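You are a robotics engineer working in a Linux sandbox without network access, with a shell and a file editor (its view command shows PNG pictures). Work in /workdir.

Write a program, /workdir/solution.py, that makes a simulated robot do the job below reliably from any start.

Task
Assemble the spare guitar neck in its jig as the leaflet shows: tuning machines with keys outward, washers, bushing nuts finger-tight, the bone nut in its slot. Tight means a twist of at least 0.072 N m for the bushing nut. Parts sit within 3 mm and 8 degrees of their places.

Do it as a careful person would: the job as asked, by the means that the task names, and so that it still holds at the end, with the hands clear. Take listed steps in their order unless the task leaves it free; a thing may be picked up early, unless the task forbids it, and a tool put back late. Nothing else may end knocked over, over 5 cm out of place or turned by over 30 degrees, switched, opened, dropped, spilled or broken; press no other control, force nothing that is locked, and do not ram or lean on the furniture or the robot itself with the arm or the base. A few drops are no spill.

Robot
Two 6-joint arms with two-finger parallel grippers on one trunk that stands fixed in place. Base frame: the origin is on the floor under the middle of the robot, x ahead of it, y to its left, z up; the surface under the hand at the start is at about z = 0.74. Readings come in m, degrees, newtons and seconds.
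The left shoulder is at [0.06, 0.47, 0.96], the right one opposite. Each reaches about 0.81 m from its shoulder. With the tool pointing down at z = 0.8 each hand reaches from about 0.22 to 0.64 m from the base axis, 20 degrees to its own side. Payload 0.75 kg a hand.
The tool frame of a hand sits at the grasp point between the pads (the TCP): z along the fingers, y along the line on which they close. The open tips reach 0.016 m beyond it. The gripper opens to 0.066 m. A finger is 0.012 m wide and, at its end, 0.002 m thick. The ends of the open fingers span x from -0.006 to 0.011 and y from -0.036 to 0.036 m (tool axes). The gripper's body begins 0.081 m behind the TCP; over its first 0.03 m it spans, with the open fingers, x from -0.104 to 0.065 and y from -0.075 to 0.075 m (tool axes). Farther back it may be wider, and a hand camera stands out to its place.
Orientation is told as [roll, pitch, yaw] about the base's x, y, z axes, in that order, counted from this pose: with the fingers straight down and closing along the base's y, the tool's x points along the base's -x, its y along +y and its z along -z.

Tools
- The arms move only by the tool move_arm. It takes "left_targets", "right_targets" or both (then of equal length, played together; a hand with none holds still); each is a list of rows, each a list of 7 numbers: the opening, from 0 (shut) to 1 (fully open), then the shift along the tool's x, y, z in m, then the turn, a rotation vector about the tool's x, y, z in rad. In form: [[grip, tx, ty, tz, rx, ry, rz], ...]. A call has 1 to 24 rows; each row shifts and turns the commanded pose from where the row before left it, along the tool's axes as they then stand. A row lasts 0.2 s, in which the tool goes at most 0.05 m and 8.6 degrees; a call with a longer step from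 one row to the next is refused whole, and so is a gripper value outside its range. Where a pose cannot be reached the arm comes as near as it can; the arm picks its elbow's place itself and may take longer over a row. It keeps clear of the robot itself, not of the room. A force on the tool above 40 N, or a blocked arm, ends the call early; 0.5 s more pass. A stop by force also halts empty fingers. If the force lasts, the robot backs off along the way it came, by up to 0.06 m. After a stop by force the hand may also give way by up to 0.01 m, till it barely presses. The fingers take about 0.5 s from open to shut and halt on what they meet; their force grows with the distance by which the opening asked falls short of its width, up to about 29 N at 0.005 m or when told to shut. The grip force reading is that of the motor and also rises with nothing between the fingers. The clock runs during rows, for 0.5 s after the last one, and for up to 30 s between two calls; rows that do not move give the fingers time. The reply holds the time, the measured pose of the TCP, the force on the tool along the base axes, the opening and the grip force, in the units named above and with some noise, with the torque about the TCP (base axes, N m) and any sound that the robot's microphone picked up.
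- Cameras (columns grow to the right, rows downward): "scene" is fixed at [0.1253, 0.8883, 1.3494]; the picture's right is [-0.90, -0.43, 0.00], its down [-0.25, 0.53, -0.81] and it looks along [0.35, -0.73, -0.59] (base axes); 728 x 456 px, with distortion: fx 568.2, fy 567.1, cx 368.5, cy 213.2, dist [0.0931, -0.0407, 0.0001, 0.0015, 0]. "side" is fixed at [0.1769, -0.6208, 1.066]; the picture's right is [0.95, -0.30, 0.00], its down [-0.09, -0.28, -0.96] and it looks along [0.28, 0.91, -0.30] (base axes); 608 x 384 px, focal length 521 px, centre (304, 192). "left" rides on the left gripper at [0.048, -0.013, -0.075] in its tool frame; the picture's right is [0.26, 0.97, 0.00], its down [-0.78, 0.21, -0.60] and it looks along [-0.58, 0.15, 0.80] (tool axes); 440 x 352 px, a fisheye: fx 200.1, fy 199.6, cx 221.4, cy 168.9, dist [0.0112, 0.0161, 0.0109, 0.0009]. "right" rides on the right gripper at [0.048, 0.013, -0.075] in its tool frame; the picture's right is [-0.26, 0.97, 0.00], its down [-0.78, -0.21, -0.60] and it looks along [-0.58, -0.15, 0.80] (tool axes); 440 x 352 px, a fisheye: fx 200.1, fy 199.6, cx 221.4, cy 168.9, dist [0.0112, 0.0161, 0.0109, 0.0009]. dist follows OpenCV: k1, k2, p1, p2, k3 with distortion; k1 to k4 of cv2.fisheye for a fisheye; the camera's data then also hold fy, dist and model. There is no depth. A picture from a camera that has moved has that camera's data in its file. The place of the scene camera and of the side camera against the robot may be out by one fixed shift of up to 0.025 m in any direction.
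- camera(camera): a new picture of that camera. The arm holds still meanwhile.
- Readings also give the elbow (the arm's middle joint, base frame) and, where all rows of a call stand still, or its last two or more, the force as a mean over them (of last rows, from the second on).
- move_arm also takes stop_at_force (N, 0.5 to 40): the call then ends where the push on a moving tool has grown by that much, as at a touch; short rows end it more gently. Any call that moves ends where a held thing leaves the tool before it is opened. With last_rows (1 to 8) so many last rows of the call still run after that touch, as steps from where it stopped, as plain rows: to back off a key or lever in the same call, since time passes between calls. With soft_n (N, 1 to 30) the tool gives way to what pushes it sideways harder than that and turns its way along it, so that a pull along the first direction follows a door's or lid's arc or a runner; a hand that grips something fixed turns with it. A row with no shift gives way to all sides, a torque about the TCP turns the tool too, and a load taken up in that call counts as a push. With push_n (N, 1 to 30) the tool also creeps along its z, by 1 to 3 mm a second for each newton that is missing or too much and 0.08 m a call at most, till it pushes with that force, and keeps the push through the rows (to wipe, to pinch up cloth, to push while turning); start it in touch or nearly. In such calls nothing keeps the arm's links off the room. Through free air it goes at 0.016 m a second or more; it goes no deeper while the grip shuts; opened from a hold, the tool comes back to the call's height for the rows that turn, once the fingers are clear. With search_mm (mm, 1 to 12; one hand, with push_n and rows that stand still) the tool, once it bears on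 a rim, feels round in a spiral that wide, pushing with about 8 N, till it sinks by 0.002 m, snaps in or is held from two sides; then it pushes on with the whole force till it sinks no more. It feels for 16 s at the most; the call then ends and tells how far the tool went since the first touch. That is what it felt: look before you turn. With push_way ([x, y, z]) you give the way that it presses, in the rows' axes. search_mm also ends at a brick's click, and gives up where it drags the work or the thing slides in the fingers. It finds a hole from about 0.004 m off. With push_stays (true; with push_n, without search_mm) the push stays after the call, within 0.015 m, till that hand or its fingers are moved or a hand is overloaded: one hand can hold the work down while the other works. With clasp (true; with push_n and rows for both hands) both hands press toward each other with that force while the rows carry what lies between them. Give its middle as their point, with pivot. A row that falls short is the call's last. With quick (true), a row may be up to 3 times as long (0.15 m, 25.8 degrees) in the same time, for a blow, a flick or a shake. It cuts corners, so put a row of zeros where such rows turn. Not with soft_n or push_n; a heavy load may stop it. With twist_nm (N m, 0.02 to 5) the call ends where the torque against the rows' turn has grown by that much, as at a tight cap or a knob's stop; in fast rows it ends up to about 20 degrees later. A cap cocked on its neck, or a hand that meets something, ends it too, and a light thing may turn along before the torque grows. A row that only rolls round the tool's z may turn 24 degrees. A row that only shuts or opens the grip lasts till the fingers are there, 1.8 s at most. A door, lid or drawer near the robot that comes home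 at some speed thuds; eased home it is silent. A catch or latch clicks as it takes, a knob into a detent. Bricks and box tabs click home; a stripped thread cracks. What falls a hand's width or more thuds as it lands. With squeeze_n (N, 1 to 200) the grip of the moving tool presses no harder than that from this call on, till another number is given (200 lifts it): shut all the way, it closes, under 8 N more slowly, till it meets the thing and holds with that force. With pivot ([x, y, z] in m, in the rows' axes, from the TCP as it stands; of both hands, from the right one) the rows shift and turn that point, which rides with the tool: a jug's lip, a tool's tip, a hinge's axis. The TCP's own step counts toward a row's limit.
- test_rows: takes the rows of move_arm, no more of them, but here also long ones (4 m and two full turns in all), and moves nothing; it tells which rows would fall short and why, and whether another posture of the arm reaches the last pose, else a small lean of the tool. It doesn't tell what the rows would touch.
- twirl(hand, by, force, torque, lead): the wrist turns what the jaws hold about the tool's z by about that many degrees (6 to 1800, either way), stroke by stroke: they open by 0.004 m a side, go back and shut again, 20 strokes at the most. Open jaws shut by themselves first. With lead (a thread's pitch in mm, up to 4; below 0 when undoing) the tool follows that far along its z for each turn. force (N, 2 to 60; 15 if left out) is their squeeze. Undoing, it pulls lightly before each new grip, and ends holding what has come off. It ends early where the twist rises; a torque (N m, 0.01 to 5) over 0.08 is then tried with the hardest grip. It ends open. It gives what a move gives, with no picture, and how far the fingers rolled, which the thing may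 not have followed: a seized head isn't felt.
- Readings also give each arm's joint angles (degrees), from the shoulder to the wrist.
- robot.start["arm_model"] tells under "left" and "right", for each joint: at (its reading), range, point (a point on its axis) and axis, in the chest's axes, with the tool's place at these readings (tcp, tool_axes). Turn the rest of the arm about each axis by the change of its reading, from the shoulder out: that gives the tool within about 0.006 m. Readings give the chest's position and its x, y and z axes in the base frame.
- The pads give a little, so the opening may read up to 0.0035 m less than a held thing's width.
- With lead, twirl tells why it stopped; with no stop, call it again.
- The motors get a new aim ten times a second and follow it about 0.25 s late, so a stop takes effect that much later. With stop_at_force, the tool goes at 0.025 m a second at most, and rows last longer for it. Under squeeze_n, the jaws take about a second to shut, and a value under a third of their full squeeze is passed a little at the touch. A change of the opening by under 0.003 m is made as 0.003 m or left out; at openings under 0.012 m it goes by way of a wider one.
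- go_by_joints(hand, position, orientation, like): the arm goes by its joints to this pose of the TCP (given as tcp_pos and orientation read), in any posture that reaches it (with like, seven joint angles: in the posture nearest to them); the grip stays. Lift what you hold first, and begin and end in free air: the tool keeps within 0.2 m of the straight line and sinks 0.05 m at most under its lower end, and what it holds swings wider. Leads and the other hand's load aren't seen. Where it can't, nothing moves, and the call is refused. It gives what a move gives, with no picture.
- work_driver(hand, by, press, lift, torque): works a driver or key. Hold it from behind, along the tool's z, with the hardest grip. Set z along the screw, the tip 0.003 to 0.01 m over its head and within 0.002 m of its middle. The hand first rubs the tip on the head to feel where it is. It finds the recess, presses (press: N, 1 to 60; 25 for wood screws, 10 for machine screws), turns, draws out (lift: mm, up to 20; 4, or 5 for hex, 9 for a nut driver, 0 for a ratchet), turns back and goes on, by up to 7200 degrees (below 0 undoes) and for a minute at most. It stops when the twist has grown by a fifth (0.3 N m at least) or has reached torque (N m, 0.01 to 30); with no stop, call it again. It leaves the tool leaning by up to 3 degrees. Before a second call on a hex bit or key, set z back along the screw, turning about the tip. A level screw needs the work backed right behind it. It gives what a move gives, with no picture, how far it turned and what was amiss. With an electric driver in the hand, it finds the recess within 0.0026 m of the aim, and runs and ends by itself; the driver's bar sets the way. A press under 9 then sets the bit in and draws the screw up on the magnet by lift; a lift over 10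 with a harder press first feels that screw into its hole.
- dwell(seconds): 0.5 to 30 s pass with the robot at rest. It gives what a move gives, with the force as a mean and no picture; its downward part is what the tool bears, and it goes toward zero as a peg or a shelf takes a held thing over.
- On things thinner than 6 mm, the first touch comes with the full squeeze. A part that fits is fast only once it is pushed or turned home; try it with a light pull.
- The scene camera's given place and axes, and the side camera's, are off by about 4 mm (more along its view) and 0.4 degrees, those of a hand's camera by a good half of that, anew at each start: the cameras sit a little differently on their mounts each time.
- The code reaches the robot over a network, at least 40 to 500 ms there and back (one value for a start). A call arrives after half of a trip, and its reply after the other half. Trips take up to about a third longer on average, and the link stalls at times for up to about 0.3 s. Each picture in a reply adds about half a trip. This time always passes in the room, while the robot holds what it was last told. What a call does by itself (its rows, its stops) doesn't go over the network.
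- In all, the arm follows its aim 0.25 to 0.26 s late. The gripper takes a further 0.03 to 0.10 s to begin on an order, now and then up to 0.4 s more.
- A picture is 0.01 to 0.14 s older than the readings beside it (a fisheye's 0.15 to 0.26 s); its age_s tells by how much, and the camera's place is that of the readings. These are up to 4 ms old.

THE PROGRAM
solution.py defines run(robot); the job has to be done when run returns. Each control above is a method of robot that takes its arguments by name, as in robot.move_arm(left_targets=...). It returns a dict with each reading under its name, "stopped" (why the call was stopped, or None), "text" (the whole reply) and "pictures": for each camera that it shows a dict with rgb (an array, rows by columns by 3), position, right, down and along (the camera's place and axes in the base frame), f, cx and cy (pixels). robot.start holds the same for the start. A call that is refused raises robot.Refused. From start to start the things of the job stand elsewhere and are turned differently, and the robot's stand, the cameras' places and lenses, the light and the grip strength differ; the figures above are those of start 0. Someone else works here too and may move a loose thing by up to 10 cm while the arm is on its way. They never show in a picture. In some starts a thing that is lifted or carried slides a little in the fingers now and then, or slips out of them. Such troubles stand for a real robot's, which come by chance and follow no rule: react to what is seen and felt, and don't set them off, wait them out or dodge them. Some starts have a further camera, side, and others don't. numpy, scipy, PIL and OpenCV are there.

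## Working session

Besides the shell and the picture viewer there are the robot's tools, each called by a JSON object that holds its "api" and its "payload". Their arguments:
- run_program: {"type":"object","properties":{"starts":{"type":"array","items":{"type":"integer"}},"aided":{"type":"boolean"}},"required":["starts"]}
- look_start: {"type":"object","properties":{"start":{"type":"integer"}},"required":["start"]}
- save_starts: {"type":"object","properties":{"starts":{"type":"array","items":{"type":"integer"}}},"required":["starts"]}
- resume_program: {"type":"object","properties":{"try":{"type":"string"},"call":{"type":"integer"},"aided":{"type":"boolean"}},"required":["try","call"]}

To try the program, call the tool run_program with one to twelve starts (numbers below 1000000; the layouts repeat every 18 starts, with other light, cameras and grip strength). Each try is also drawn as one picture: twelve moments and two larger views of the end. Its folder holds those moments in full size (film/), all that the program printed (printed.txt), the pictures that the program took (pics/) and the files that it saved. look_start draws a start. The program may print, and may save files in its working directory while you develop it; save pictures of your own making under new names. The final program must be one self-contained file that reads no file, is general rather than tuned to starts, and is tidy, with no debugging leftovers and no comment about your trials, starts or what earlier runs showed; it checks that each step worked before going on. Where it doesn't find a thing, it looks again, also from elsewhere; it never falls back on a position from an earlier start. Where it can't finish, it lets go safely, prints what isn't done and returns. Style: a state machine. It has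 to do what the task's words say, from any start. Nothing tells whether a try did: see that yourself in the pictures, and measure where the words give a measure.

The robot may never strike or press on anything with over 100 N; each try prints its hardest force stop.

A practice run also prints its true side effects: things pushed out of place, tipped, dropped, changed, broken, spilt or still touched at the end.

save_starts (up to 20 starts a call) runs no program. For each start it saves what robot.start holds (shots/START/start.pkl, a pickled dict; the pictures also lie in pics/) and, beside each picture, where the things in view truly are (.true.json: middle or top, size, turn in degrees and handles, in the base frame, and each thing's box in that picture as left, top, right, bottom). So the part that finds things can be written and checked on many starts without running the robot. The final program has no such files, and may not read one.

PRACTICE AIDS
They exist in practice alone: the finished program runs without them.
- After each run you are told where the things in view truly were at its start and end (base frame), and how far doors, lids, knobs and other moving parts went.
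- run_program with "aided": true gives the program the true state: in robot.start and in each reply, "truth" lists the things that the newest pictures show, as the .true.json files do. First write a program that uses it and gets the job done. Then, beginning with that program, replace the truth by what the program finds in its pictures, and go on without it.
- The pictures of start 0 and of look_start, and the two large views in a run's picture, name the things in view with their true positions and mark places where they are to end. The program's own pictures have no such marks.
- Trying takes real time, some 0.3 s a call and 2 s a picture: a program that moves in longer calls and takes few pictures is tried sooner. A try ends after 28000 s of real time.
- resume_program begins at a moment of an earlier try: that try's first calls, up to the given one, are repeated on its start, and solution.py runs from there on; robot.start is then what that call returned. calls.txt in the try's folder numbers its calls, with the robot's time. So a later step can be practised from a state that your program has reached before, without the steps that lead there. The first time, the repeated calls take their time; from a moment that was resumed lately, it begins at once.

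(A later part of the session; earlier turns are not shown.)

```bash
cd /workdir; cat src/a_geometry.py src/b_kit.py
```

```text
"""Assemble the spare guitar neck in its jig.

Lengths are in millimetres and poses are 4 x 4 matrices. The world frame is the jig's: its origin lies on the
table under the middle of the pocket plate, y points to the heel's cradle and z up.
"""
import functools
import itertools

import cv2
import numpy as np
from scipy.spatial.transform import Rotation

X, Y, Z = np.eye(3)


class Trouble(Exception):
    """A step did not work out; it may be tried again."""


# ---------------------------------------------------------------- poses

def shift(x=0.0, y=0.0, z=0.0):
    pose = np.eye(4)
    pose[:3, 3] = x, y, z
    return pose


def turn(axis, degrees):
    pose = np.eye(4)
    pose[:3, :3] = cv2.Rodrigues(np.radians(degrees) * np.asarray(axis, float))[0]
    return pose


def inverse(pose):
    result = np.eye(4)
    result[:3, :3] = pose[:3, :3].T
    result[:3, 3] = -pose[:3, 3] @ pose[:3, :3]
    return result


def carry(pose, points):
    return np.asarray(points, float) @ pose[:3, :3].T + pose[:3, 3]


def nudge(pose, step):
    """Shift a pose and turn it about its own origin; the six numbers are along the outer axes."""
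    result = pose.copy()
    result[:3, :3] = cv2.Rodrigues(np.asarray(step[3:], float))[0] @ pose[:3, :3]
    result[:3, 3] += step[:3]
    return result


def step_between(start, end):
    """The step with which nudge takes start to end."""
    return np.r_[end[:3, 3] - start[:3, 3], Rotation.from_matrix(end[:3, :3] @ start[:3, :3].T).as_rotvec()]


def heading(pose):
    return np.degrees(np.arctan2(pose[1, 0], pose[0, 0]))


def tilt_of(pose):
    return np.degrees(np.arccos(np.clip(pose[2, 2], -1, 1)))


def wrap(degrees, period=360.0):
    return (degrees + period / 2) % period - period / 2


def upright(x, y, z, yaw=0.0):
    return shift(x, y, z) @ turn(Z, yaw)


def pointing(yaw, lean):
    """A tool that points down and, by lean degrees, toward yaw. The fingers close across that way."""
    return turn(Z, yaw) @ turn(Y, 180 - lean)


def norm(vectors):
    return np.linalg.norm(vectors, axis=-1)


# ---------------------------------------------------------------- pictures

def sample(image, pixels, interpolation):
    flat = np.asarray(pixels, np.float32).reshape(-1, 2)
    padded = np.resize(flat, (-(-len(flat) // 512), 512, 2))
    values = cv2.remap(image, padded, None, interpolation, borderMode=cv2.BORDER_REPLICATE)
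    return values.reshape(-1, 3)[:len(flat)].reshape(np.shape(pixels)[:-1] + (3,))


class Picture:
    """One picture with its lens and the pose of its camera."""

    def __init__(self, data):
        self.image = np.asarray(data['rgb'], np.float32)
        self.focal = np.array([data['f'], data.get('fy', data['f'])])
        self.centre = np.array([data['cx'], data['cy']]) - 0.5
        self.fisheye = data.get('model') == 'fisheye'
        self.distortion = data.get('dist', [0.0] * 5)
        self.pose = shift(*1000 * np.array(data['position']))
        self.pose[:3, :3] = Rotation.from_matrix(np.array([data['right'], data['down'], data['along']]).T).as_matrix()
        rows, columns = np.indices(self.image.shape[:2])
        self.clear = np.hypot(columns - self.centre[0], rows - self.centre[1]) < (
            1.11 * self.focal[0] if self.fisheye else np.inf)
        self.gain = self._gain()

    @property
    def eye(self):
        return self.pose[:3, 3]

    def _gain(self):
        """Logarithm of the exposure and colour cast, read off the pale table."""
        pixels = self.image[::3, ::3].reshape(-1, 3)
        logs = np.log(pixels + 8)
        warmth, light = logs[:, 0] - logs[:, 2], logs.mean(1)
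        pale = (light > np.percentile(light, 60)) & (warmth > -0.1) & (warmth < 0.42) & (pixels.max(1) < 250)
        if pale.sum() < 100:
            return np.zeros(3)
        pale &= (warmth >= np.percentile(warmth[pale], 30)) & (light >= np.percentile(light[pale], 30))
        return np.median(logs[pale], 0) - COLOURS['table']

    def _bend(self, angle):
        k, square = self.distortion, angle * angle
        return 1 + square * (k[0] + square * (k[1] + square * (k[2] + square * k[3])))

    def project(self, points, pose=None):
        pose = self.pose if pose is None else pose
        local = (np.asarray(points, float) - pose[:3, 3]) @ pose[:3, :3]
        if self.fisheye:
            radius = norm(local[..., :2]) + 1e-9
            angle = np.arctan2(radius, local[..., 2])
            return local[..., :2] * (angle * self._bend(angle) / radius)[..., None] * self.focal + self.centre
        flat = np.clip(local[..., :2] / np.maximum(local[..., 2:], 1e-6), -1, 1)
        square = (flat * flat).sum(-1, keepdims=True)
        return flat * (1 + square * (self.distortion[0] + square * self.distortion[1])) * self.focal + self.centre

    def rays(self, pixels):
        """Directions of sight through pixels of a hand's camera."""
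        flat = (np.asarray(pixels, float) - self.centre) / self.focal
        radius = norm(flat) + 1e-9
        angle = radius
        for _ in range(5):
            angle = radius / self._bend(np.minimum(angle, 1.5))
        local = np.concatenate([flat * (np.sin(angle) / radius)[..., None], np.cos(angle)[..., None]], -1)
        return local @ self.pose[:3, :3].T

    def on_level(self, pixels, height):
        rays = self.rays(pixels)
        return self.eye + rays * ((height - self.eye[2]) / rays[..., 2:])

    def read(self, pixels):
        """Colours at pixels, in an array of their shape."""
        return np.maximum(sample(self.image, pixels, cv2.INTER_CUBIC), 0)

    def _tensor(self):
        logs = cv2.GaussianBlur(np.log(self.image + 30), (0, 0), 0.6)
        logs = cv2.resize(logs, None, fx=2, fy=2, interpolation=cv2.INTER_CUBIC)
        right, down = (cv2.Sobel(logs, -1, *order, scale=0.25) for order in ((1, 0), (0, 1)))
        return np.stack([(right * right).mean(2), (right * down).mean(2), (down * down).mean(2)], -1)

    def edges(self, pixels):
        """Products of the slopes of brightness at pixels: right by right, right by down and down by down."""
        return sample(self._tensor, 2 * pixels + 0.5, cv2.INTER_LINEAR)

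    def balance(self, colours):
        """Logarithms of colours, freed from exposure and cast."""
        return np.log(colours + 8) - self.gain

    def shows(self, pixels, border=3):
        height, width = self.clear.shape
        columns, rows = np.rint(pixels[..., 0]).astype(int), np.rint(pixels[..., 1]).astype(int)
        inside = (columns >= border) & (columns < width - border) & (rows >= border) & (rows < height - border)
        return inside & self.clear[np.clip(rows, 0, height - 1), np.clip(columns, 0, width - 1)]

    def gradient(self, points, normals, pose=None):
        """How far the image of each point goes along its normal for a step of one mm along x, y and z."""
        pixels = self.project(points, pose)
        return np.stack([((self.project(points + 0.01 * axis, pose) - pixels) * normals).sum(-1) * 100
                         for axis in (X, Y, Z)], -1)


def colour_distance(logs, expected):
    """Squared distance of balanced colours, which forgives shade more than hue."""
    difference = logs - expected
    shade = difference.mean(-1)
    return ((difference - shade[..., None]) ** 2).sum(-1) / 0.16 ** 2 + (shade / 0.55) ** 2


def summit(values, index):
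    """Where, between the samples, the peak near index lies in each row of values."""
    rows = np.arange(len(index))
    before, peak, after = values[rows, index - 1], values[rows, index], values[rows, index + 1]
    return index + np.clip(0.5 * (before - after) / np.minimum(before - 2 * peak + after, -1e-6), -1, 1)


# ---------------------------------------------------------------- the kit's shapes

COLOURS = {name: np.log(np.array(rgb) + 8.0) for name, rgb in dict(
    table=(215, 205, 180), jig=(135, 90, 60), board=(180, 120, 65), plate=(58, 84, 138), maple=(238, 192, 118),
    rosewood=(78, 52, 46), felt=(36, 92, 52), hole=(60, 52, 48), plank=(125, 85, 45)).items()}

POSTS = [(x, y) for x in (23.0, -23.0) for y in (40.0, 0.0, -40.0)]
PLATE_TOP, POCKET_FLOOR, POCKET_HALF = 22.0, 19.4, 10.3
BOARD_TOP, PEG_SHOULDER = 7.7, 16.0
REST_TOP = 22.0
HEAD_THICKNESS = 12.8
NECK_SEATED = shift(z=31.0)
SLOT, SLOT_FLOOR, LIP_TOP, FRETBOARD_TOP = (95.0, 100.3), 18.0, 21.2, 23.5


def rectangle(x0, x1, y0, y1):
    return np.array([[x0, y0], [x1, y0], [x1, y1], [x0, y1]], float)


def circle(radius, count=12):
    angles = np.arange(count) * 2 * np.pi / count
    return radius * np.c_[np.cos(angles), np.sin(angles)]


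class Prism:
    """An upright convex prism; a pit is one that is cut into the top of its host."""

    def __init__(self, outline, bottom, top, material=None, edges='', host=None):
        self.outline, self.bottom, self.top = np.asarray(outline, float), bottom, top
        self.material, self.host = material, host
        sides = np.roll(self.outline, -1, 0) - self.outline
        walls = np.c_[sides[:, 1], -sides[:, 0], np.zeros(len(sides))] / norm(sides)[:, None]
        self.normals = np.r_[[Z, -Z], walls]
        self.levels = np.r_[top, -bottom, (walls[:, :2] * self.outline).sum(1)]
        self.upper, self.lower = (np.c_[self.outline, np.full(len(sides), level)] for level in (top, bottom))
        pairs = {'t': (self.upper, np.roll(self.upper, -1, 0)), 'b': (self.lower, np.roll(self.lower, -1, 0)),
                 'v': (self.lower, self.upper)}
        self.edges = [edge for kind in edges for edge in zip(*pairs[kind])]

    def crossing(self, eye, rays):
        """Distance and face at which each ray enters, and the same where it leaves."""
        slope = rays @ self.normals.T
        distance = (self.levels - self.normals @ eye) / np.where(np.abs(slope) < 1e-12, 1e-12, slope)
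        entries, exits = np.where(slope < 0, distance, -np.inf), np.where(slope >= 0, distance, np.inf)
        return entries.max(1), entries.argmax(1), exits.min(1), exits.argmin(1)


class Body:
    """A rigid thing made of prisms, with points strewn along the edges by which it is tracked.

    Its details count only as obstacles.
    """

    def __init__(self, prisms, details=()):
        self.prisms, self.pose = prisms, np.eye(4)
        self.solids = [prism for prism in prisms if prism.host is None] + list(details)
        points, ways = [np.zeros((0, 3))], [np.zeros((0, 3))]
        for start, end in (edge for prism in prisms for edge in prism.edges):
            count = int(np.ceil(norm(end - start)))
            points.append(start + (end - start) * (np.arange(count)[:, None] + 0.5) / count)
            ways.append(np.tile((end - start) / count, (count, 1)))
        self.points, self.ways = np.concatenate(points), np.concatenate(ways)


def make_jig():
    plate = Prism(rectangle(-40, 40, -62, 62), 10, PLATE_TOP, 'plate', 'tbv')
    pocket = rectangle(-POCKET_HALF, POCKET_HALF, -POCKET_HALF, POCKET_HALF)
    return Body([Prism(rectangle(-42, 42, -79.8, 582.2), 0, 10, 'jig', 'tbv'), plate,
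                 Prism(rectangle(-40, 40, 511, 560.5), 10, 29.4, 'felt', 'tbv'),
                 Prism(rectangle(-40, -32.7, 511, 560.5), 29.4, 42.6, 'jig', 'tbv'),
                 Prism(rectangle(32.7, 40, 511, 560.5), 29.4, 42.6, 'jig', 'tbv')]
                + [Prism(pocket + post, POCKET_FLOOR, PLATE_TOP, 'plate', 'tb', plate) for post in POSTS])


def make_board():
    """The parts board with its brass pins, its stepped pegs and the bone nut's pedestal."""
    rows = np.arange(-75, 106, 36)
    return Body([Prism(rectangle(-40, 40, -145, 145), 0, BOARD_TOP, 'board', 'tbv')],
                [Prism(circle(radius, 8) + (x, y), BOARD_TOP, top) for y in rows
                 for x, radius, top in ((-20, 2.3, 16), (20, 5.5, PEG_SHOULDER), (20, 3.3, 21))]
                + [Prism(rectangle(-9, 9, -118, -108), BOARD_TOP, 15)])


def make_neck():
    """The neck's origin lies under the headstock, in the middle of its six holes."""
    half = [(25.5, -83.4), (38.2, -66.2), (38.8, -15), (37.3, 57.8), (21.8, 89.8)]
    head = Prism([(0, -90.2)] + half + [(-x, y) for x, y in half[::-1]], 0, HEAD_THICKNESS, 'maple', 'tb')
    fretboard = [(21, SLOT[1]), (27.7, 570.7), (-27.7, 570.7), (-21, SLOT[1])]
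    shaft = [(21, 89.8)] + fretboard[1:3] + [(-21, 89.8)]
    return Body([head, Prism(fretboard, SLOT_FLOOR, FRETBOARD_TOP, 'rosewood', 't'), Prism(shaft, 6, SLOT_FLOOR, 'maple'),
                 Prism(rectangle(-21, 21, 91.5, SLOT[0]), SLOT_FLOOR, LIP_TOP, 'rosewood')])


def make_rest():
    return Body([Prism(rectangle(-33, 33, 60, 87), 0, REST_TOP, 'felt'),
                 Prism(rectangle(-33, 33, 510, 540), 0, REST_TOP, 'felt'),
                 Prism(rectangle(-21, 21, 85, 515), 0, 6, 'plank')])


def clearance(points, room, bodies):
    """How much more room than they need the points have from the bodies, up to 10 mm."""
    least = 10.0
    for body in bodies:
        local = carry(inverse(body.pose), points)
        low, high = local.min(0) - 16, local.max(0) + 16
        for prism in body.solids:
            if (prism.upper.max(0) > low).all() and (prism.lower.min(0) < high).all():
                least = min(least, ((local @ prism.normals.T - prism.levels).max(1) - room).min())
    return least


def trace(bodies, eye, rays):
    """Number of the face that each ray meets (0 for the table), its colour and its distance."""
    distance = np.where(rays[:, 2] < -1e-3, eye[2] / np.maximum(-rays[:, 2], 1e-3), np.inf)
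    face, colour = np.zeros(len(rays), int), np.tile(COLOURS['table'], (len(rays), 1))
    numbers = {}
    for body in bodies:
        local_eye, local_rays = carry(inverse(body.pose), eye), rays @ body.pose[:3, :3]
        for prism in body.prisms:
            numbers[prism] = number = 32 * (len(numbers) + 1)
            if prism.host is None:
                near, entry, far, _ = prism.crossing(local_eye, local_rays)
                met = (near < far) & (near > 0) & (near < distance)
                distance[met], face[met] = near[met], number + entry[met]
                colour[met] = COLOURS[prism.material] - 0.45 * (entry[met, None] > 0)
            else:
                over = np.flatnonzero(face == numbers[prism.host])
                near, entry, far, way_out = prism.crossing(local_eye, local_rays[over])
                met = (near < far) & (entry == 0)
                face[over[met]] = number + way_out[met] * (prism.material != 'hole')
                colour[over[met]] = COLOURS[prism.material] - 0.2 - 0.6 * (way_out[met, None] > 1)
    return face, colour, distance


def visible_edges(picture, bodies, spacing=5.0, room=3.0):
    """Points on the bodies' edges that the picture should show well, with the colours on either side."""
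    points = np.concatenate([carry(body.pose, body.points) for body in bodies])
    ways = np.concatenate([body.ways @ body.pose[:3, :3].T for body in bodies])
    owner = np.concatenate([np.full(len(body.points), index) for index, body in enumerate(bodies)])
    pixels = picture.project(points)
    along = picture.project(points + ways) - pixels
    length = norm(along) + 1e-9
    chosen = np.diff(np.floor(np.cumsum(np.minimum(length, spacing)) / spacing), prepend=-1) > 0
    chosen &= picture.shows(pixels, 5)
    points, owner, pixels = points[chosen], owner[chosen], pixels[chosen]
    normals = along[chosen, ::-1] / length[chosen, None] * [-1, 1]
    across = np.array([-room, -room / 2, -0.15, 0.15, room / 2, room])
    rays = picture.rays(pixels[:, None] + across[:, None] * normals[:, None]).reshape(-1, 3)
    face, colour, distance = trace(bodies, picture.eye, rays)
    face, colour, distance = face.reshape(-1, 6), colour.reshape(-1, 6, 3), distance.reshape(-1, 6)
    good = (face[:, :3] == face[:, 2:3]).all(1) & (face[:, 3:] == face[:, 3:4]).all(1) & (face[:, 2] != face[:, 3])
    good &= np.abs(colour[:, 1] - colour[:, 4]).max(1) > 0.1
    good &= np.abs(distance[:, 2:4].min(1) - norm(points - picture.eye)) < 5
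    return points[good], owner[good], pixels[good], normals[good], colour[good, 1], colour[good, 4]


def match_edges(picture, pixels, normals, before, after, reach):
    """How far along its normal each edge is found, and how much that is to be trusted."""
    across = np.arange(-reach - 3, reach + 3.01, 0.5)
    line = pixels[:, None] + across[:, None] * normals[:, None]
    sideways = 1.5 * (normals[:, ::-1] * [1, -1])[:, None]
    profile = (picture.read(line - sideways) + picture.read(line) + picture.read(line + sideways)) / 3
    logs = picture.balance(profile)

    def mean(values, offsets):
        return sum(values[:, 6 + offset:len(across) - 6 + offset] for offset in offsets) / len(offsets)

    first, second = mean(logs, (-5, -4, -3)), mean(logs, (3, 4, 5))
    likeness = np.exp(-0.25 * (colour_distance(first, before[:, None]) + colour_distance(second, after[:, None])))
    change = (after - before)[:, None]
    likeness *= np.clip(((second - first) * change).sum(2) / (change ** 2).sum(2) / 0.6, 0, 1)
    way = np.exp(after) - np.exp(before)
    slope = ((mean(profile, (1, 2)) - mean(profile, (-2, -1))) * (way / norm(way)[:, None])[:, None]).sum(2)
    inner, places = slope[:, 1:-1], across[7:-7]
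    peaks = (inner > slope[:, :-2]) & (inner >= slope[:, 2:]) & (inner > 4)
    score = peaks * likeness[:, 1:-1] * np.sqrt(np.maximum(inner, 0)) * np.exp(-0.5 * (places / (0.8 * reach)) ** 2)
    best, rows = score.argmax(1) + 1, np.arange(len(pixels))
    trust = np.minimum(1, 2 * likeness[rows, best]) * np.clip(slope[rows, best] / 25, 0.1, 1)
    trust *= (score.max(1) > 0) & (likeness[rows, best] > 0.12)
    return across[6] + 0.5 * summit(slope, best), trust


def align(picture, bodies, covariance):
    """Move the camera and the bodies, whose steps have this covariance, till their edges lie on the picture's.

    Returns the steps, the information that the picture gave on them and the share of each body's edges that fit.
    """
    starts = [picture.pose] + [body.pose for body in bodies]
    prior = np.linalg.inv(covariance + 1e-12 * np.eye(len(covariance)))
    steps, reach, rounds = np.zeros(len(prior)), None, 0
    while rounds < 2:
        points, owner, pixels, normals, before, after = visible_edges(picture, bodies)
        if len(points) < 12:
            return steps, 0 * prior, [(0, 0)] * len(bodies)
        slope = picture.gradient(points, normals)
        jacobian = np.hstack([-slope, -np.cross(points - picture.eye, slope)]
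                             + [np.c_[slope, np.cross(points - body.pose[:3, 3], slope)] * (owner == index)[:, None]
                                for index, body in enumerate(bodies)])
        spread = np.percentile(np.sqrt(((jacobian @ covariance) * jacobian).sum(1)), 90)
        reach = np.clip(round(3 * spread), 3, 30) if reach is None else max(round(0.6 * reach), 3)
        rounds += reach == 3
        found, trust = match_edges(picture, pixels, normals, before, after, reach)
        change = np.zeros(len(prior))
        for scale in np.geomspace(reach, max(0.5, reach / 6), 8):
            weights = trust / (1 + ((found - jacobian @ change) / scale) ** 2) ** 2 / scale ** 2
            information = jacobian.T @ (jacobian * weights[:, None])
            change = np.linalg.solve(information + prior, jacobian.T @ (weights * found) - prior @ steps)
        steps = steps + change
        for index, thing in enumerate([picture] + bodies):
            thing.pose = nudge(starts[index], steps[6 * index:6 * index + 6])
    fits = (trust > 0) & (np.abs(found - jacobian @ change) < 0.8)
    return steps, information, [(fits[owner == index].sum(), (owner == index).sum()) for index in range(len(bodies))]


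def search_body(picture, body, yaws, area, cell=4.0):
    """Slide and turn the colours of the body's top faces over the picture: score and pose of the best place."""
    grid = np.stack(np.meshgrid(np.arange(area[0], area[1], cell), np.arange(area[2], area[3], cell), [0.0],
                                indexing='ij'), -1)[:, :, 0]
    solids = sorted((prism for prism in body.prisms if prism.host is None and prism.edges), key=lambda p: p.top)
    layers = []
    for height, material in [(-body.pose[2, 3], 'table')] + [(prism.top, prism.material) for prism in solids]:
        pixels = picture.project(grid + (body.pose[2, 3] + height) * Z)
        likeness = np.exp(-0.25 * colour_distance(picture.balance(picture.read(pixels)), COLOURS[material]))
        layers.append(np.where(picture.shows(pixels), likeness, 0.3).astype(np.float32))
    corners = np.concatenate([prism.upper for prism in solids])
    middle = (corners.min(0) + corners.max(0)) / 2 * [1, 1, 0]
    best = (-1.0, None)
    for yaw in yaws:
        pose = turn(Z, yaw) @ shift(*-middle)
        half = np.ceil(np.abs(carry(pose, corners)[:, :2]).max(0) / cell).astype(int) + 4
        labels = np.zeros(2 * half + 1, np.uint8)
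        for index, prism in enumerate(solids):
            outline = np.rint(16 * (carry(pose, prism.upper)[:, :2] / cell + half)[:, ::-1]).astype(np.int32)
            cv2.fillConvexPoly(labels, outline, index + 1, shift=4)
        masks = [(labels == 0) & (cv2.dilate(labels, np.ones((7, 7))) > 0)]
        masks += [labels == index + 1 for index in range(len(solids))]
        shares = np.sqrt([mask.sum() for mask in masks])
        score = 1.0
        for layer, mask, share in zip(layers, masks, shares):
            mean = cv2.filter2D(layer, -1, mask.astype(np.float32) / max(share ** 2, 1), borderType=cv2.BORDER_CONSTANT)
            score = score * (mean + 0.02) ** (share / shares.sum())
        if score.max() > best[0]:
            place = grid[np.unravel_index(score.argmax(), score.shape)]
            best = (float(score.max()), shift(place[0], place[1], body.pose[2, 3]) @ pose)
    return best
```

```bash
cd /workdir; cat src/c_hand.py src/d_arm.py
```

```text
# ---------------------------------------------------------------- the arms' and hands' build

SIDES = {'left': -1, 'right': 1}
UPPER_ARM, FOREARM, HAND_LENGTH = np.array([60.0, 0.0, 300.0]), 300.0, 199.5
JOINT_RANGE = np.radians([(-170, 170), (-100, 68), (20, 155), (-80, 80), (17, 118), (-164, 164)])
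FULL_OPENING = 66.0
TIP_Z, TIP_X = 15.8, (-1.5, 8.3)
TIP = np.array([np.mean(TIP_X), 0.0, TIP_Z])
HAND_CORNERS = np.array([(-104, 0, -81), (65, 0, -81), (0, -75, -81), (0, 75, -81), (0, 0, 0)], float)
DOWN = pointing(0, 0)


def shoulder(side):
    return np.array([60.0, -470.0 * SIDES[side], 960.0])


def links(side, joints):
    """Poses of the six links in the base frame, each with its origin on its joint's axis."""
    angles = np.degrees(joints)
    frames = [shift(*shoulder(side)) @ turn(Z, angles[0])]
    for offset, axis, angle in zip((0 * Z, UPPER_ARM, FOREARM * Z, 0 * Z, 0 * Z), (Y, Y, Z, Y, Z), angles[1:]):
        frames.append(frames[-1] @ shift(*offset) @ turn(axis, angle))
    return frames


def forward(side, joints):
    return links(side, joints)[-1] @ shift(z=HAND_LENGTH)


def backward(side, pose):
    """Joint angles for a tool pose in the base frame, with the arm stretched out where it is too far."""
    wrist = pose[:3, 3] - HAND_LENGTH * pose[:3, 2] - shoulder(side)
    upper, crook = norm(UPPER_ARM), np.arctan2(UPPER_ARM[0], UPPER_ARM[2])
    bend = np.arccos(np.clip((wrist @ wrist - upper ** 2 - FOREARM ** 2) / (2 * upper * FOREARM), -1, 1))
    swing = np.arctan2(wrist[1], wrist[0])
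    lift = np.arctan2(norm(wrist[:2]), wrist[2]) - np.arctan2(FOREARM * np.sin(bend), upper + FOREARM * np.cos(bend))
    rest = (turn(Z, np.degrees(swing)) @ turn(Y, np.degrees(lift + bend)))[:3, :3].T @ pose[:3, :3]
    return np.array([swing, lift - crook, bend + crook, np.arctan2(rest[1, 2], rest[0, 2]),
                     np.arccos(np.clip(rest[2, 2], -1, 1)), np.arctan2(rest[2, 1], -rest[2, 0])])


def weight_torques(side, joints, load):
    """What the arm's own weight and a load in kg put on each joint, in N m."""
    frames = links(side, joints)
    masses = [(1, 0.8, 0.65 * UPPER_ARM), (2, 0.75, 0.55 * FOREARM * Z), (5, 0.9, np.array([-10.0, 0, 80])),
              (5, load, HAND_LENGTH * Z)]
    torques = np.zeros(6)
    for link, mass, centre in masses:
        place = carry(frames[link], centre)
        for joint in range(1, link + 1):
            lever, axis = place - frames[joint][:3, 3], frames[joint][:3, 2 if joint in (3, 5) else 1]
            torques[joint] += 9.81e-3 * mass * (lever[0] * axis[1] - lever[1] * axis[0])
    return torques


def finger_point(sign, opening, depth, front, outer):
    """A point on one of a finger's four long edges, depth behind its tip, in tool axes."""
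    depth = np.asarray(depth, float)
    x = TIP_X[1] + 0.197 * depth if front else TIP_X[0] - 0.36 * depth
    y = opening / 2 + (2 + 0.44 * depth if outer else 0.1 * depth)
    return np.stack([x, sign * y, TIP_Z - depth], -1)


def finger_outline(opening):
    """Points along the fingers' outline as the hand's own camera sees it, and directions that keep the finger on the right."""
    points, ways = [], []
    share = np.linspace(0.12, 0.88, 12)[:, None]
    for sign in (-1, 1):
        for start, end in ((finger_point(sign, opening, 0, True, False), finger_point(sign, opening, 0, False, False)),
                           finger_point(sign, opening, (0, 45), False, False),
                           finger_point(sign, opening, (22, 0), True, True)):
            points.append(start + (end - start) * share)
            ways.append(np.tile(sign * (start - end) / norm(end - start), (len(share), 1)))
    return np.concatenate(points), np.concatenate(ways)


def hide_fingers(picture, tool, opening):
    """Mark the part of a hand's picture that its own fingers cover."""
    covered = np.zeros(picture.clear.shape, np.uint8)
    for sign in (-1, 1):
        wedge = np.concatenate([finger_point(sign, opening, np.linspace(0, 100, 12), front, outer)
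                                for front in (True, False) for outer in (True, False)])
        knuckle = [(x, sign * (opening / 2 + y), z) for x, z in ((20, -32), (24, -40), (24, -90)) for y in (4, 18, 30)]
        for points in (wedge[wedge[:, 2] > -35], wedge[wedge[:, 2] < -25], knuckle):
            pixels = np.rint(picture.project(carry(tool, points))).astype(np.int32)
            cv2.fillConvexPoly(covered, cv2.convexHull(pixels), 1)
    picture.clear &= cv2.dilate(covered, np.ones((5, 5))) == 0


def hand_points(side, opening):
    """Points on the outside of the hand, in tool axes, and the room that each needs."""
    depths = np.r_[0:16:2, 16:100:5]
    points = [finger_point(sign, opening, depths, front, outer) * share
              + finger_point(sign, opening, depths, not front, outer) * (1 - share)
              for sign in (-1, 1) for outer in (True, False) for front, share in ((True, 1), (True, 0.5), (False, 1))]
    lens = 13 * SIDES[side]
    for x, y, z in (((20, 30), (-opening / 2 - 32, opening / 2 + 32), (-60, -30)), ((-25, 25), (-75, 75), (-125, -81)),
                    ((-104, -55), (-24, 24), (-125, -81)), ((33, 65), (lens - 17, lens + 17), (-105, -70))):
        ticks = [np.linspace(low, high, int((high - low) / 9) + 2) for low, high in (x, y, z)]
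        box = np.stack(np.meshgrid(*ticks), -1).reshape(-1, 3)
        points.append(box[((box == box.min(0)) | (box == box.max(0))).any(1)])
    points = np.concatenate(points)
    return points, np.clip((TIP_Z - points[:, 2]) / 12, 0, 6)


# ---------------------------------------------------------------- where the hands truly are

class Calibration:
    """Kalman filter for the errors of both arms and for the poses of the things that are tracked.

    Each arm has offsets and sag at its joints, a shifted base, a shifted camera and a small local error, which
    fades as the arm goes away from where it last took a picture.
    """

    OFFSET, SAG, BASE, MOUNT, LOCAL = (slice(6 * index, 6 * index + 6) for index in range(5))
    SPREAD = np.r_[np.radians([0.4, 0.7, 0.7, 1.2, 2.5, 3.5]), np.radians([1e-3, 0.05, 0.1, 0.5, 0.5, 0.5]),
                   6, 3, 3, np.radians([0.3, 0.3, 0.3]), 2.5, 2.5, 2.5, np.radians([0.25, 0.25, 0.25]),
                   0.35, 0.35, 0.35, np.radians([0.09, 0.09, 0.09])]

    def __init__(self, start, bodies):
        self.bodies, self.base = bodies, shift(z=-740)
        self.errors = {side: np.zeros(30) for side in SIDES}
        self.rows = {'left': slice(0, 30), 'right': slice(30, 60)}
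        self.last_look = {side: np.zeros(6) for side in SIDES}
        self.loads = {side: 0.0 for side in SIDES}
        self.mounts = {side: inverse(read_pose(start, side)) @ Picture(start['pictures'][side]).pose for side in SIDES}
        self.covariance = np.diag(np.r_[self.SPREAD, self.SPREAD, np.zeros(6 * len(bodies))] ** 2)

    def set_origin(self, origin):
        """Make a roughly known pose the origin of the world."""
        self.base = inverse(origin) @ self.base
        for axis, spread in ((0, 30), (1, 30), (2, 5), (5, np.radians(5))):
            common = np.zeros(len(self.covariance))
            for side in SIDES:
                step = spread * np.eye(6)[axis]
                common[self.rows[side]][self.BASE] = step + np.r_[np.cross(step[3:], self._root(side)[:3, 3]), 0, 0, 0]
            self.covariance += np.outer(common, common)

    def loosen(self, body, spread):
        """Forget what was learnt of a body's pose; it is now known to this spread in mm and degrees."""
        rows = 60 + 6 * self.bodies.index(body) + np.arange(6)
        self.covariance[rows], self.covariance[:, rows] = 0, 0
        self.covariance[rows, rows] = np.r_[spread[:3], np.radians(spread[3:])] ** 2

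    def shoulder(self, side):
        return self._root(side)[:3, 3] + self.errors[side][self.BASE][:3]

    def _root(self, side):
        return self.base @ shift(*shoulder(side))

    def _stand(self, side, errors):
        return nudge(self._root(side), errors[self.BASE]) @ shift(*-shoulder(side))

    def to_base(self, side):
        return inverse(self._stand(side, self.errors[side]))

    def torques(self, side, joints):
        return weight_torques(side, joints, self.loads[side])

    def _fading(self, side, joints):
        return np.exp(-norm(joints - self.last_look[side]) / 0.6)

    def tool(self, side, joints, errors=None, torques=None):
        """True pose of the tool when the joints read thus."""
        errors = self.errors[side] if errors is None else errors
        torques = self.torques(side, joints) if torques is None else torques
        true_joints = joints + errors[self.OFFSET] + errors[self.SAG] * torques
        return nudge(self._stand(side, errors) @ forward(side, true_joints),
                     errors[self.LOCAL] * self._fading(side, joints))

    def joints(self, side, pose, exact=True):
        """What the joints read when the tool truly has this pose."""
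        errors, to_base = self.errors[side], self.to_base(side)
        joints = backward(side, to_base @ pose) - errors[self.OFFSET]
        if exact:
            sag = errors[self.SAG] * self.torques(side, joints)
            local = errors[self.LOCAL] * self._fading(side, joints - sag)
            joints = backward(side, to_base @ nudge(pose, -local)) - errors[self.OFFSET] - sag
        return joints

    def mount(self, side, errors=None):
        return nudge(self.mounts[side], (self.errors[side] if errors is None else errors)[self.MOUNT])

    def camera(self, side, joints, errors=None, torques=None):
        return self.tool(side, joints, errors, torques) @ self.mount(side, errors)

    def _camera_jacobian(self, side, joints):
        torques = self.torques(side, joints)
        now = self.camera(side, joints, None, torques)
        jacobian = np.zeros((6, len(self.covariance)))
        for index, step in enumerate(np.diag(1e-3 * self.SPREAD)):
            moved = self.camera(side, joints, self.errors[side] + step, torques)
            jacobian[:, self.rows[side].start + index] = step_between(now, moved) / step[index]
        return jacobian

    def _correct(self, change):
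        for side in SIDES:
            self.errors[side] = self.errors[side] + change[self.rows[side]]

    def _sharpen(self, jacobian, information):
        across = self.covariance @ jacobian.T
        gain = np.linalg.solve(np.eye(len(jacobian)) + information @ jacobian @ across, information)
        self.covariance = self.covariance - across @ gain @ across.T
        self.covariance = (self.covariance + self.covariance.T) / 2

    def _arrive(self, side, joints, strain):
        """Let the local error fade on the way to a new picture; strain widens it for a loaded arm."""
        rows = np.arange(len(self.covariance))[self.rows[side]][self.LOCAL]
        fading = 0.0 if strain > 1 else 0.97 * self._fading(side, joints)
        self.errors[side][self.LOCAL] *= fading
        self.covariance[rows] *= fading
        self.covariance[:, rows] *= fading
        self.covariance[rows, rows] += (1 - fading ** 2) * (strain * self.SPREAD[self.LOCAL]) ** 2
        self.last_look[side] = joints

    def absorb_points(self, side, joints, picture, points, pixels, spread):
        """Learn from points of the world that are seen at these pixels."""
        self._arrive(side, joints, 1)
        camera = self._camera_jacobian(side, joints)
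        picture.pose = self.camera(side, joints)
        slopes = np.concatenate([picture.gradient(points, axis) for axis in np.eye(2)])
        levers = np.tile(points - picture.eye, (2, 1))
        jacobian = -np.c_[slopes, np.cross(levers, slopes)] @ camera
        self._sharpen(jacobian, np.eye(len(jacobian)) / spread ** 2)
        self._correct(self.covariance @ jacobian.T @ (pixels - picture.project(points)).T.ravel() / spread ** 2)
        picture.pose = self.camera(side, joints)

    def absorb_edges(self, side, joints, picture, bodies, strain=1.0):
        """Learn from the edges of these bodies in a hand's picture. Returns how many fit and were due, by body."""
        self._arrive(side, joints, strain)
        identity = np.eye(len(self.covariance))
        jacobian = np.concatenate([self._camera_jacobian(side, joints)]
                                  + [identity[60 + 6 * self.bodies.index(body):][:6] for body in bodies])
        covariance = jacobian @ self.covariance @ jacobian.T + 1e-12 * np.eye(len(jacobian))
        picture.pose, starts = self.camera(side, joints), [body.pose for body in bodies]
        steps, information, fits = align(picture, bodies, covariance)
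        fitting, due = np.sum(fits, 0)
        if fitting < max(25, 0.35 * due):
            for body, start in zip(bodies, starts):
                body.pose = start
            picture.pose = self.camera(side, joints)
            return {}
        gain = self.covariance @ jacobian.T @ np.linalg.inv(covariance)
        self._correct(gain @ steps)
        for _ in range(2):
            self._correct(gain[:, :6] @ step_between(self.camera(side, joints), picture.pose))
        self._sharpen(jacobian, information / 4)
        return dict(zip(bodies, fits))

    def absorb_fingers(self, side, views):
        """Learn how the camera sits against the fingers from pictures of them: (picture, opening) pairs."""
        mount, prior = self.mount(side), np.diag(self.SPREAD[self.MOUNT] ** -2.0)
        steps = np.zeros(6)
        for reach in (12, 8, 5, 3, 2, 2):
            pose, rows, found = nudge(mount, steps), [], []
            for picture, opening in views:
                points, ways = finger_outline(opening)
                pixels = picture.project(points, pose)
                along = picture.project(points + 0.1 * ways, pose) - pixels
                normals = along[:, ::-1] * [-1, 1] / norm(along)[:, None]
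                across = np.arange(-reach - 1, reach + 1.01, 0.25)
                light = picture.read(pixels[:, None] + across[:, None] * normals[:, None]).mean(2)
                slope = (light[:, :-6] - light[:, 6:]) * (light[:, 6:] < 110)
                best = slope[:, 1:-1].argmax(1) + 1
                sharp = slope.max(1) > 30
                gradient = picture.gradient(points, normals, pose)
                rows.append(-np.c_[gradient, np.cross(points - pose[:3, 3], gradient)][sharp])
                found.append((across[3] + 0.25 * summit(slope, best))[sharp])
            rows, found, change = np.concatenate(rows), np.concatenate(found), np.zeros(6)
            for scale in np.geomspace(reach, reach / 5, 6):
                weights = 1 / (1 + ((found - rows @ change) / scale) ** 2) ** 2 / scale ** 2
                information = rows.T @ (rows * weights[:, None])
                change = np.linalg.solve(information + prior, rows.T @ (weights * found) - prior @ steps)
            steps = steps + change
        if (np.abs(found - rows @ change) < 0.5).sum() < 25 * len(views):
            return False
        jacobian = np.eye(len(self.covariance))[self.rows[side]][self.MOUNT]
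        across = self.covariance @ jacobian.T
        self._correct(across @ np.linalg.solve(jacobian @ across, steps))
        self._sharpen(jacobian, information / (2 * len(views)))
        return True


def read_pose(reply, side):
    pose = shift(*1000 * np.array(reply[side + '_tcp_pos']))
    pose[:3, :3] = Rotation.from_euler('xyz', reply[side + '_orientation'], degrees=True).as_matrix() @ DOWN[:3, :3]
    return pose


# ---------------------------------------------------------------- moving an arm

SAFE_HEIGHT = 80.0
SHORTEST_REACH, LONGEST_REACH = 140.0, 597.0
ROW_SHIFT, ROW_TURN = 42.0, np.radians(7.8)


class Friction:
    """How far each joint comes to rest from its command, by its load and the way it last went; learnt as it goes."""

    def __init__(self):
        self.terms = np.radians([(0, 0, -0.28, 0), (0, 0.14, -0.28, -0.058), (0, 0.14, -0.3, -0.058),
                                 (0, 0.7, -0.2, 0), (0, 0.7, -0.22, 0), (0, 0.7, -0.35, 0)])
        spreads = np.radians([(0.1, 0, 0.1, 0)] + [(0.2, 0.02, 0.15, 0.015)] * 2 + [(0.1, 0.3, 0.1, 0.1)] * 3)
        self.covariance = np.array([np.diag(spread ** 2) for spread in spreads])

    @staticmethod
    def _features(torques, ways):
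        return np.c_[np.ones(6), torques, ways, ways * np.abs(torques)]

    def lag(self, torques, ways):
        return (self.terms * self._features(torques, ways)).sum(1)

    def learn(self, torques, ways, lag, moved):
        surprise = np.clip(lag - self.lag(torques, ways), -0.006, 0.006)
        for joint, features in enumerate(self._features(torques, ways)):
            if moved[joint]:
                covariance = self.covariance[joint] + np.diag(np.radians([0.02, 0, 0.01, 0]) ** 2)
                gain = covariance @ features / (features @ covariance @ features + np.radians(0.08) ** 2)
                self.terms[joint] += gain * surprise[joint]
                self.covariance[joint] = covariance - np.outer(gain, features @ covariance)


class Arm:
    """One arm, moved by the true pose of its tool in the world."""

    SLACK = np.radians([0.02, 0.02, 0.04, 0.12, 0.1, 0.2])
    RAMP = np.radians([0.3, 0.3, 0.5, 0.6, 0.6, 1.0])

    def __init__(self, robot, side, calibration):
        self.robot, self.side, self.calibration = robot, side, calibration
        self.friction, self.ways = Friction(), np.zeros(6)
        self.command, self.grip = read_pose(robot.start, side), 1.0
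        self.load_depth, self.calls = 0.0, 0
        self._note(robot.start)

    def _note(self, reply):
        self.reply = reply
        self.aimed = self.joints = backward(self.side, read_pose(reply, self.side))
        self.opening = 1000 * reply[self.side + '_gripper_width']
        self.grip_force = reply[self.side + '_gripper_force']

    @property
    def pose(self):
        return self.calibration.tool(self.side, self.joints)

    def reaches(self, pose):
        if self.stretch(pose) > LONGEST_REACH:
            return False
        corners = carry(self.calibration.to_base(self.side) @ pose, HAND_CORNERS) - shoulder(self.side)
        in_stand = (corners @ (1, 0, 0.6) < 43) & (corners[:, 2] < -92)
        if in_stand.any() or norm(corners[:, :2]).min() < SHORTEST_REACH:
            return False
        joints = self.calibration.joints(self.side, pose, exact=False)
        return bool((joints > JOINT_RANGE[:, 0]).all() and (joints < JOINT_RANGE[:, 1]).all())

    def stretch(self, pose):
        """Distance from the shoulder to the wrist."""
        return norm(pose[:3, 3] - HAND_LENGTH * pose[:3, 2] - self.calibration.shoulder(self.side))

    def bearing(self, point):
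        """Direction from the shoulder to a point, seen from above."""
        way = np.asarray(point)[:2] - self.calibration.shoulder(self.side)[:2]
        return np.degrees(np.arctan2(way[1], way[0]))

    def within_reach(self, pose):
        """The pose, drawn toward the shoulder as far as the arm's length asks."""
        excess = max(self.stretch(pose) - LONGEST_REACH, 0.0)
        way = pose[:3, 3] - HAND_LENGTH * pose[:3, 2] - self.calibration.shoulder(self.side)
        return shift(*-1.05 * excess * way[:2] / norm(way[:2])) @ pose

    def rows_to(self, commands, opening=None):
        """Rows that take the command through these joint angles, split where a step is too long."""
        self.grip = self.grip if opening is None else opening / FULL_OPENING
        rows = []
        for joints in commands:
            start, goal = backward(self.side, self.command), forward(self.side, joints)
            step = step_between(self.command, goal)
            count = int(max(norm(step[:3]) / ROW_SHIFT, norm(step[3:]) / ROW_TURN)) + 1
            for index in range(1, count + 1):
                pose = goal if index == count else forward(self.side, start + (joints - start) * index / count)
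                step = step_between(np.eye(4), inverse(self.command) @ pose)
                rows.append([self.grip, *map(float, step[:3] / 1000), *map(float, step[3:])])
                self.command = pose
        return rows

    def still(self, count):
        return [[self.grip, 0.0, 0.0, 0.0, 0.0, 0.0, 0.0]] * count

    def send(self, rows, **options):
        for first in range(0, len(rows), 24):
            self.calls += 1
            self._note(self.robot.move_arm(**{self.side + '_targets': rows[first:first + 24]}, **options))
            if self.reply['stopped']:
                self.anchor(read_pose(self.reply, self.side))
                raise Trouble(f'the {self.side} arm was stopped: {self.reply["stopped"]}')

    def anchor(self, command):
        """Give the robot the command in absolute terms, so that both sides agree on it."""
        angles = Rotation.from_matrix(command[:3, :3] @ DOWN[:3, :3].T).as_euler('xyz', degrees=True)
        self._note(self.robot.go_by_joints(hand=self.side, position=[float(value) for value in command[:3, 3] / 1000],
                                           orientation=[float(angle) for angle in angles],
                                           like=self.reply[self.side + '_joint angles']))
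        self.command, self.calls = command, 0

    def commands_for(self, path):
        """Commands under which the joints, with their sag and friction, read as on this path."""
        held, commands = self.aimed, []
        rest = held - backward(self.side, self.command) - self.friction.lag(self.calibration.torques(self.side, held), self.ways)
        for joints in path:
            change = joints - held
            moving = (np.abs(change) > self.SLACK) | (change * self.ways > 0) & (rest == 0)
            self.ways = np.where(moving, np.sign(change), self.ways)
            held, rest = np.where(moving, joints, held), np.where(moving, 0.0, rest)
            commands.append(held - self.friction.lag(self.calibration.torques(self.side, held), self.ways) - rest)
        return commands

    def follow(self, path, opening=None, free=True, pause=1):
        """Take the joints along a path. A move through free air teaches the friction."""
        before = self.joints
        self.send(self.rows_to(self.commands_for(path), opening) + self.still(pause))
        if free:
            self._learn(before)
        else:
            self.aimed = path[-1]

    def _learn(self, before):
        self.friction.learn(self.calibration.torques(self.side, self.joints), self.ways,
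                            self.joints - backward(self.side, self.command),
                            (self.joints - before) * self.ways > 3 * self.SLACK)

    def line(self, start, end, pace=30.0):
        """Joint angles along a straight line between two poses, pace mm apart at the most."""
        step = step_between(start, end)
        count = int(max(norm(step[:3]) / pace, norm(step[3:]) / np.radians(pace / 4.5))) + 1
        return [self.calibration.joints(self.side, self.within_reach(nudge(start, step * index / count)))
                for index in range(1, count + 1)]

    def eased(self, path):
        """The path with a slow end, which makes the joints come to rest alike each time."""
        change = path[-1] - (path[-2] if len(path) > 1 else self.aimed)
        ramp = np.clip(change, -self.RAMP, self.RAMP)
        return path[:-1] + [path[-1] - ramp * share for share in (1, 2 / 3, 1 / 3, 0)]

    def slide(self, pose, opening=None, pace=30.0):
        self.follow(self.eased(self.line(self.calibration.tool(self.side, self.aimed), pose, pace)), opening)

    def work(self, poses, opening=None, pace=4.0, pause=1):
        """Aim the tool along poses while it touches something; the soft joints press by what it falls short."""
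        starts = [self.calibration.tool(self.side, self.aimed)] + poses[:-1]
        path = [joints for start, end in zip(starts, poses) for joints in self.line(start, end, pace)]
        self.follow(path, opening, False, pause)

    def standoff(self, pose, height):
        """A pose above this one from which every joint has to move, as then they come to rest most alike."""
        goal, tip = self.calibration.joints(self.side, pose, exact=False), carry(pose, TIP)
        best = (-np.inf, None)
        for way in itertools.product((-1, 0, 1), repeat=3):
            above = shift(*tip + height * Z) @ turn(np.array(way), 1.5) @ shift(*-tip) @ pose
            travel = np.abs(self.calibration.joints(self.side, above, exact=False) - goal) / self.RAMP
            score = min(travel.min(), 1.5) - 0.05 * norm(way) - max(self.stretch(above) - LONGEST_REACH, 0)
            best = max(best, (score, above), key=lambda entry: entry[0])
        return best[1]

    def glide(self, pose):
        """A short move through free air, which the robot makes in one smooth sweep."""
        before, commands = self.joints, self.commands_for([self.calibration.joints(self.side, pose)])
        try:
            self.anchor(forward(self.side, commands[0]))
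        except self.robot.Refused:
            self.send(self.rows_to(commands) + self.still(1))
        self._learn(before)

    def land(self, pose, tolerance=0.7, height=10.0, tries=3):
        """Come down on a pose from above, anew till the readings put the fingertips within tolerance."""
        for _ in range(tries):
            self.glide(self.standoff(pose, height))
            self.glide(pose)
            miss = carry(self.pose, TIP) - carry(pose, TIP)
            if norm(miss * [1, 1, 0.5]) < tolerance:
                break
        return miss

    def aloft(self, pose):
        """The pose, raised till the hand and its load pass over everything on the table."""
        lowest = carry(pose, hand_points(self.side, self.opening)[0])[:, 2].min()
        lowest = min(lowest, carry(pose, TIP)[2] - self.load_depth)
        return self.within_reach(shift(z=max(SAFE_HEIGHT - lowest, 0.0)) @ pose)

    def travel(self, pose, opening=None, pace=36.0):
        """Go up, across at a safe height and down to a pose."""
        if self.calls > 12 and norm(self.aloft(self.pose)[:3, 3] - self.pose[:3, 3]) < 1:
            self.anchor(self.command)
        start, end = self.aloft(self.pose), self.aloft(pose)
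        path = self.line(self.pose, start, pace) if start[2, 3] > self.pose[2, 3] + 1 else []
        first, last = (self.calibration.joints(self.side, each) for each in (start, end))
        count = int(max(norm(end[:3, 3] - start[:3, 3]) / pace, np.abs(last - first).max() / np.radians(pace / 5))) + 1
        for index in range(1, count + 1):
            between = self.calibration.tool(self.side, first + (last - first) * index / count)
            path.append(self.calibration.joints(self.side, self.aloft(between)))
        if end[2, 3] > pose[2, 3] + 1:
            path += self.line(end, pose, pace * 0.6)
        self.follow(self.eased(path), opening)

    def bear(self, mass):
        """From now on the hand carries this mass in kg."""
        self.calibration.loads[self.side] = mass
        self.ways = np.zeros(6)

    def overlook(self, x, y, height, yaw, lean):
        """Take the camera to a place, or as near as the arm reaches."""
        tool = pointing(yaw, lean)
        self.travel(self.within_reach(shift(*(x, y, height) - (tool @ self.calibration.mount(self.side))[:3, 3]) @ tool),
                    FULL_OPENING)

    def set_opening(self, opening, **options):
        self.grip = opening / FULL_OPENING
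        self.send(self.still(3), **options)

    def picture(self):
        picture = Picture(self.robot.camera(camera=self.side)['pictures'][self.side])
        picture.pose = self.calibration.camera(self.side, self.joints)
        hide_fingers(picture, self.pose, self.opening)
        return picture
```

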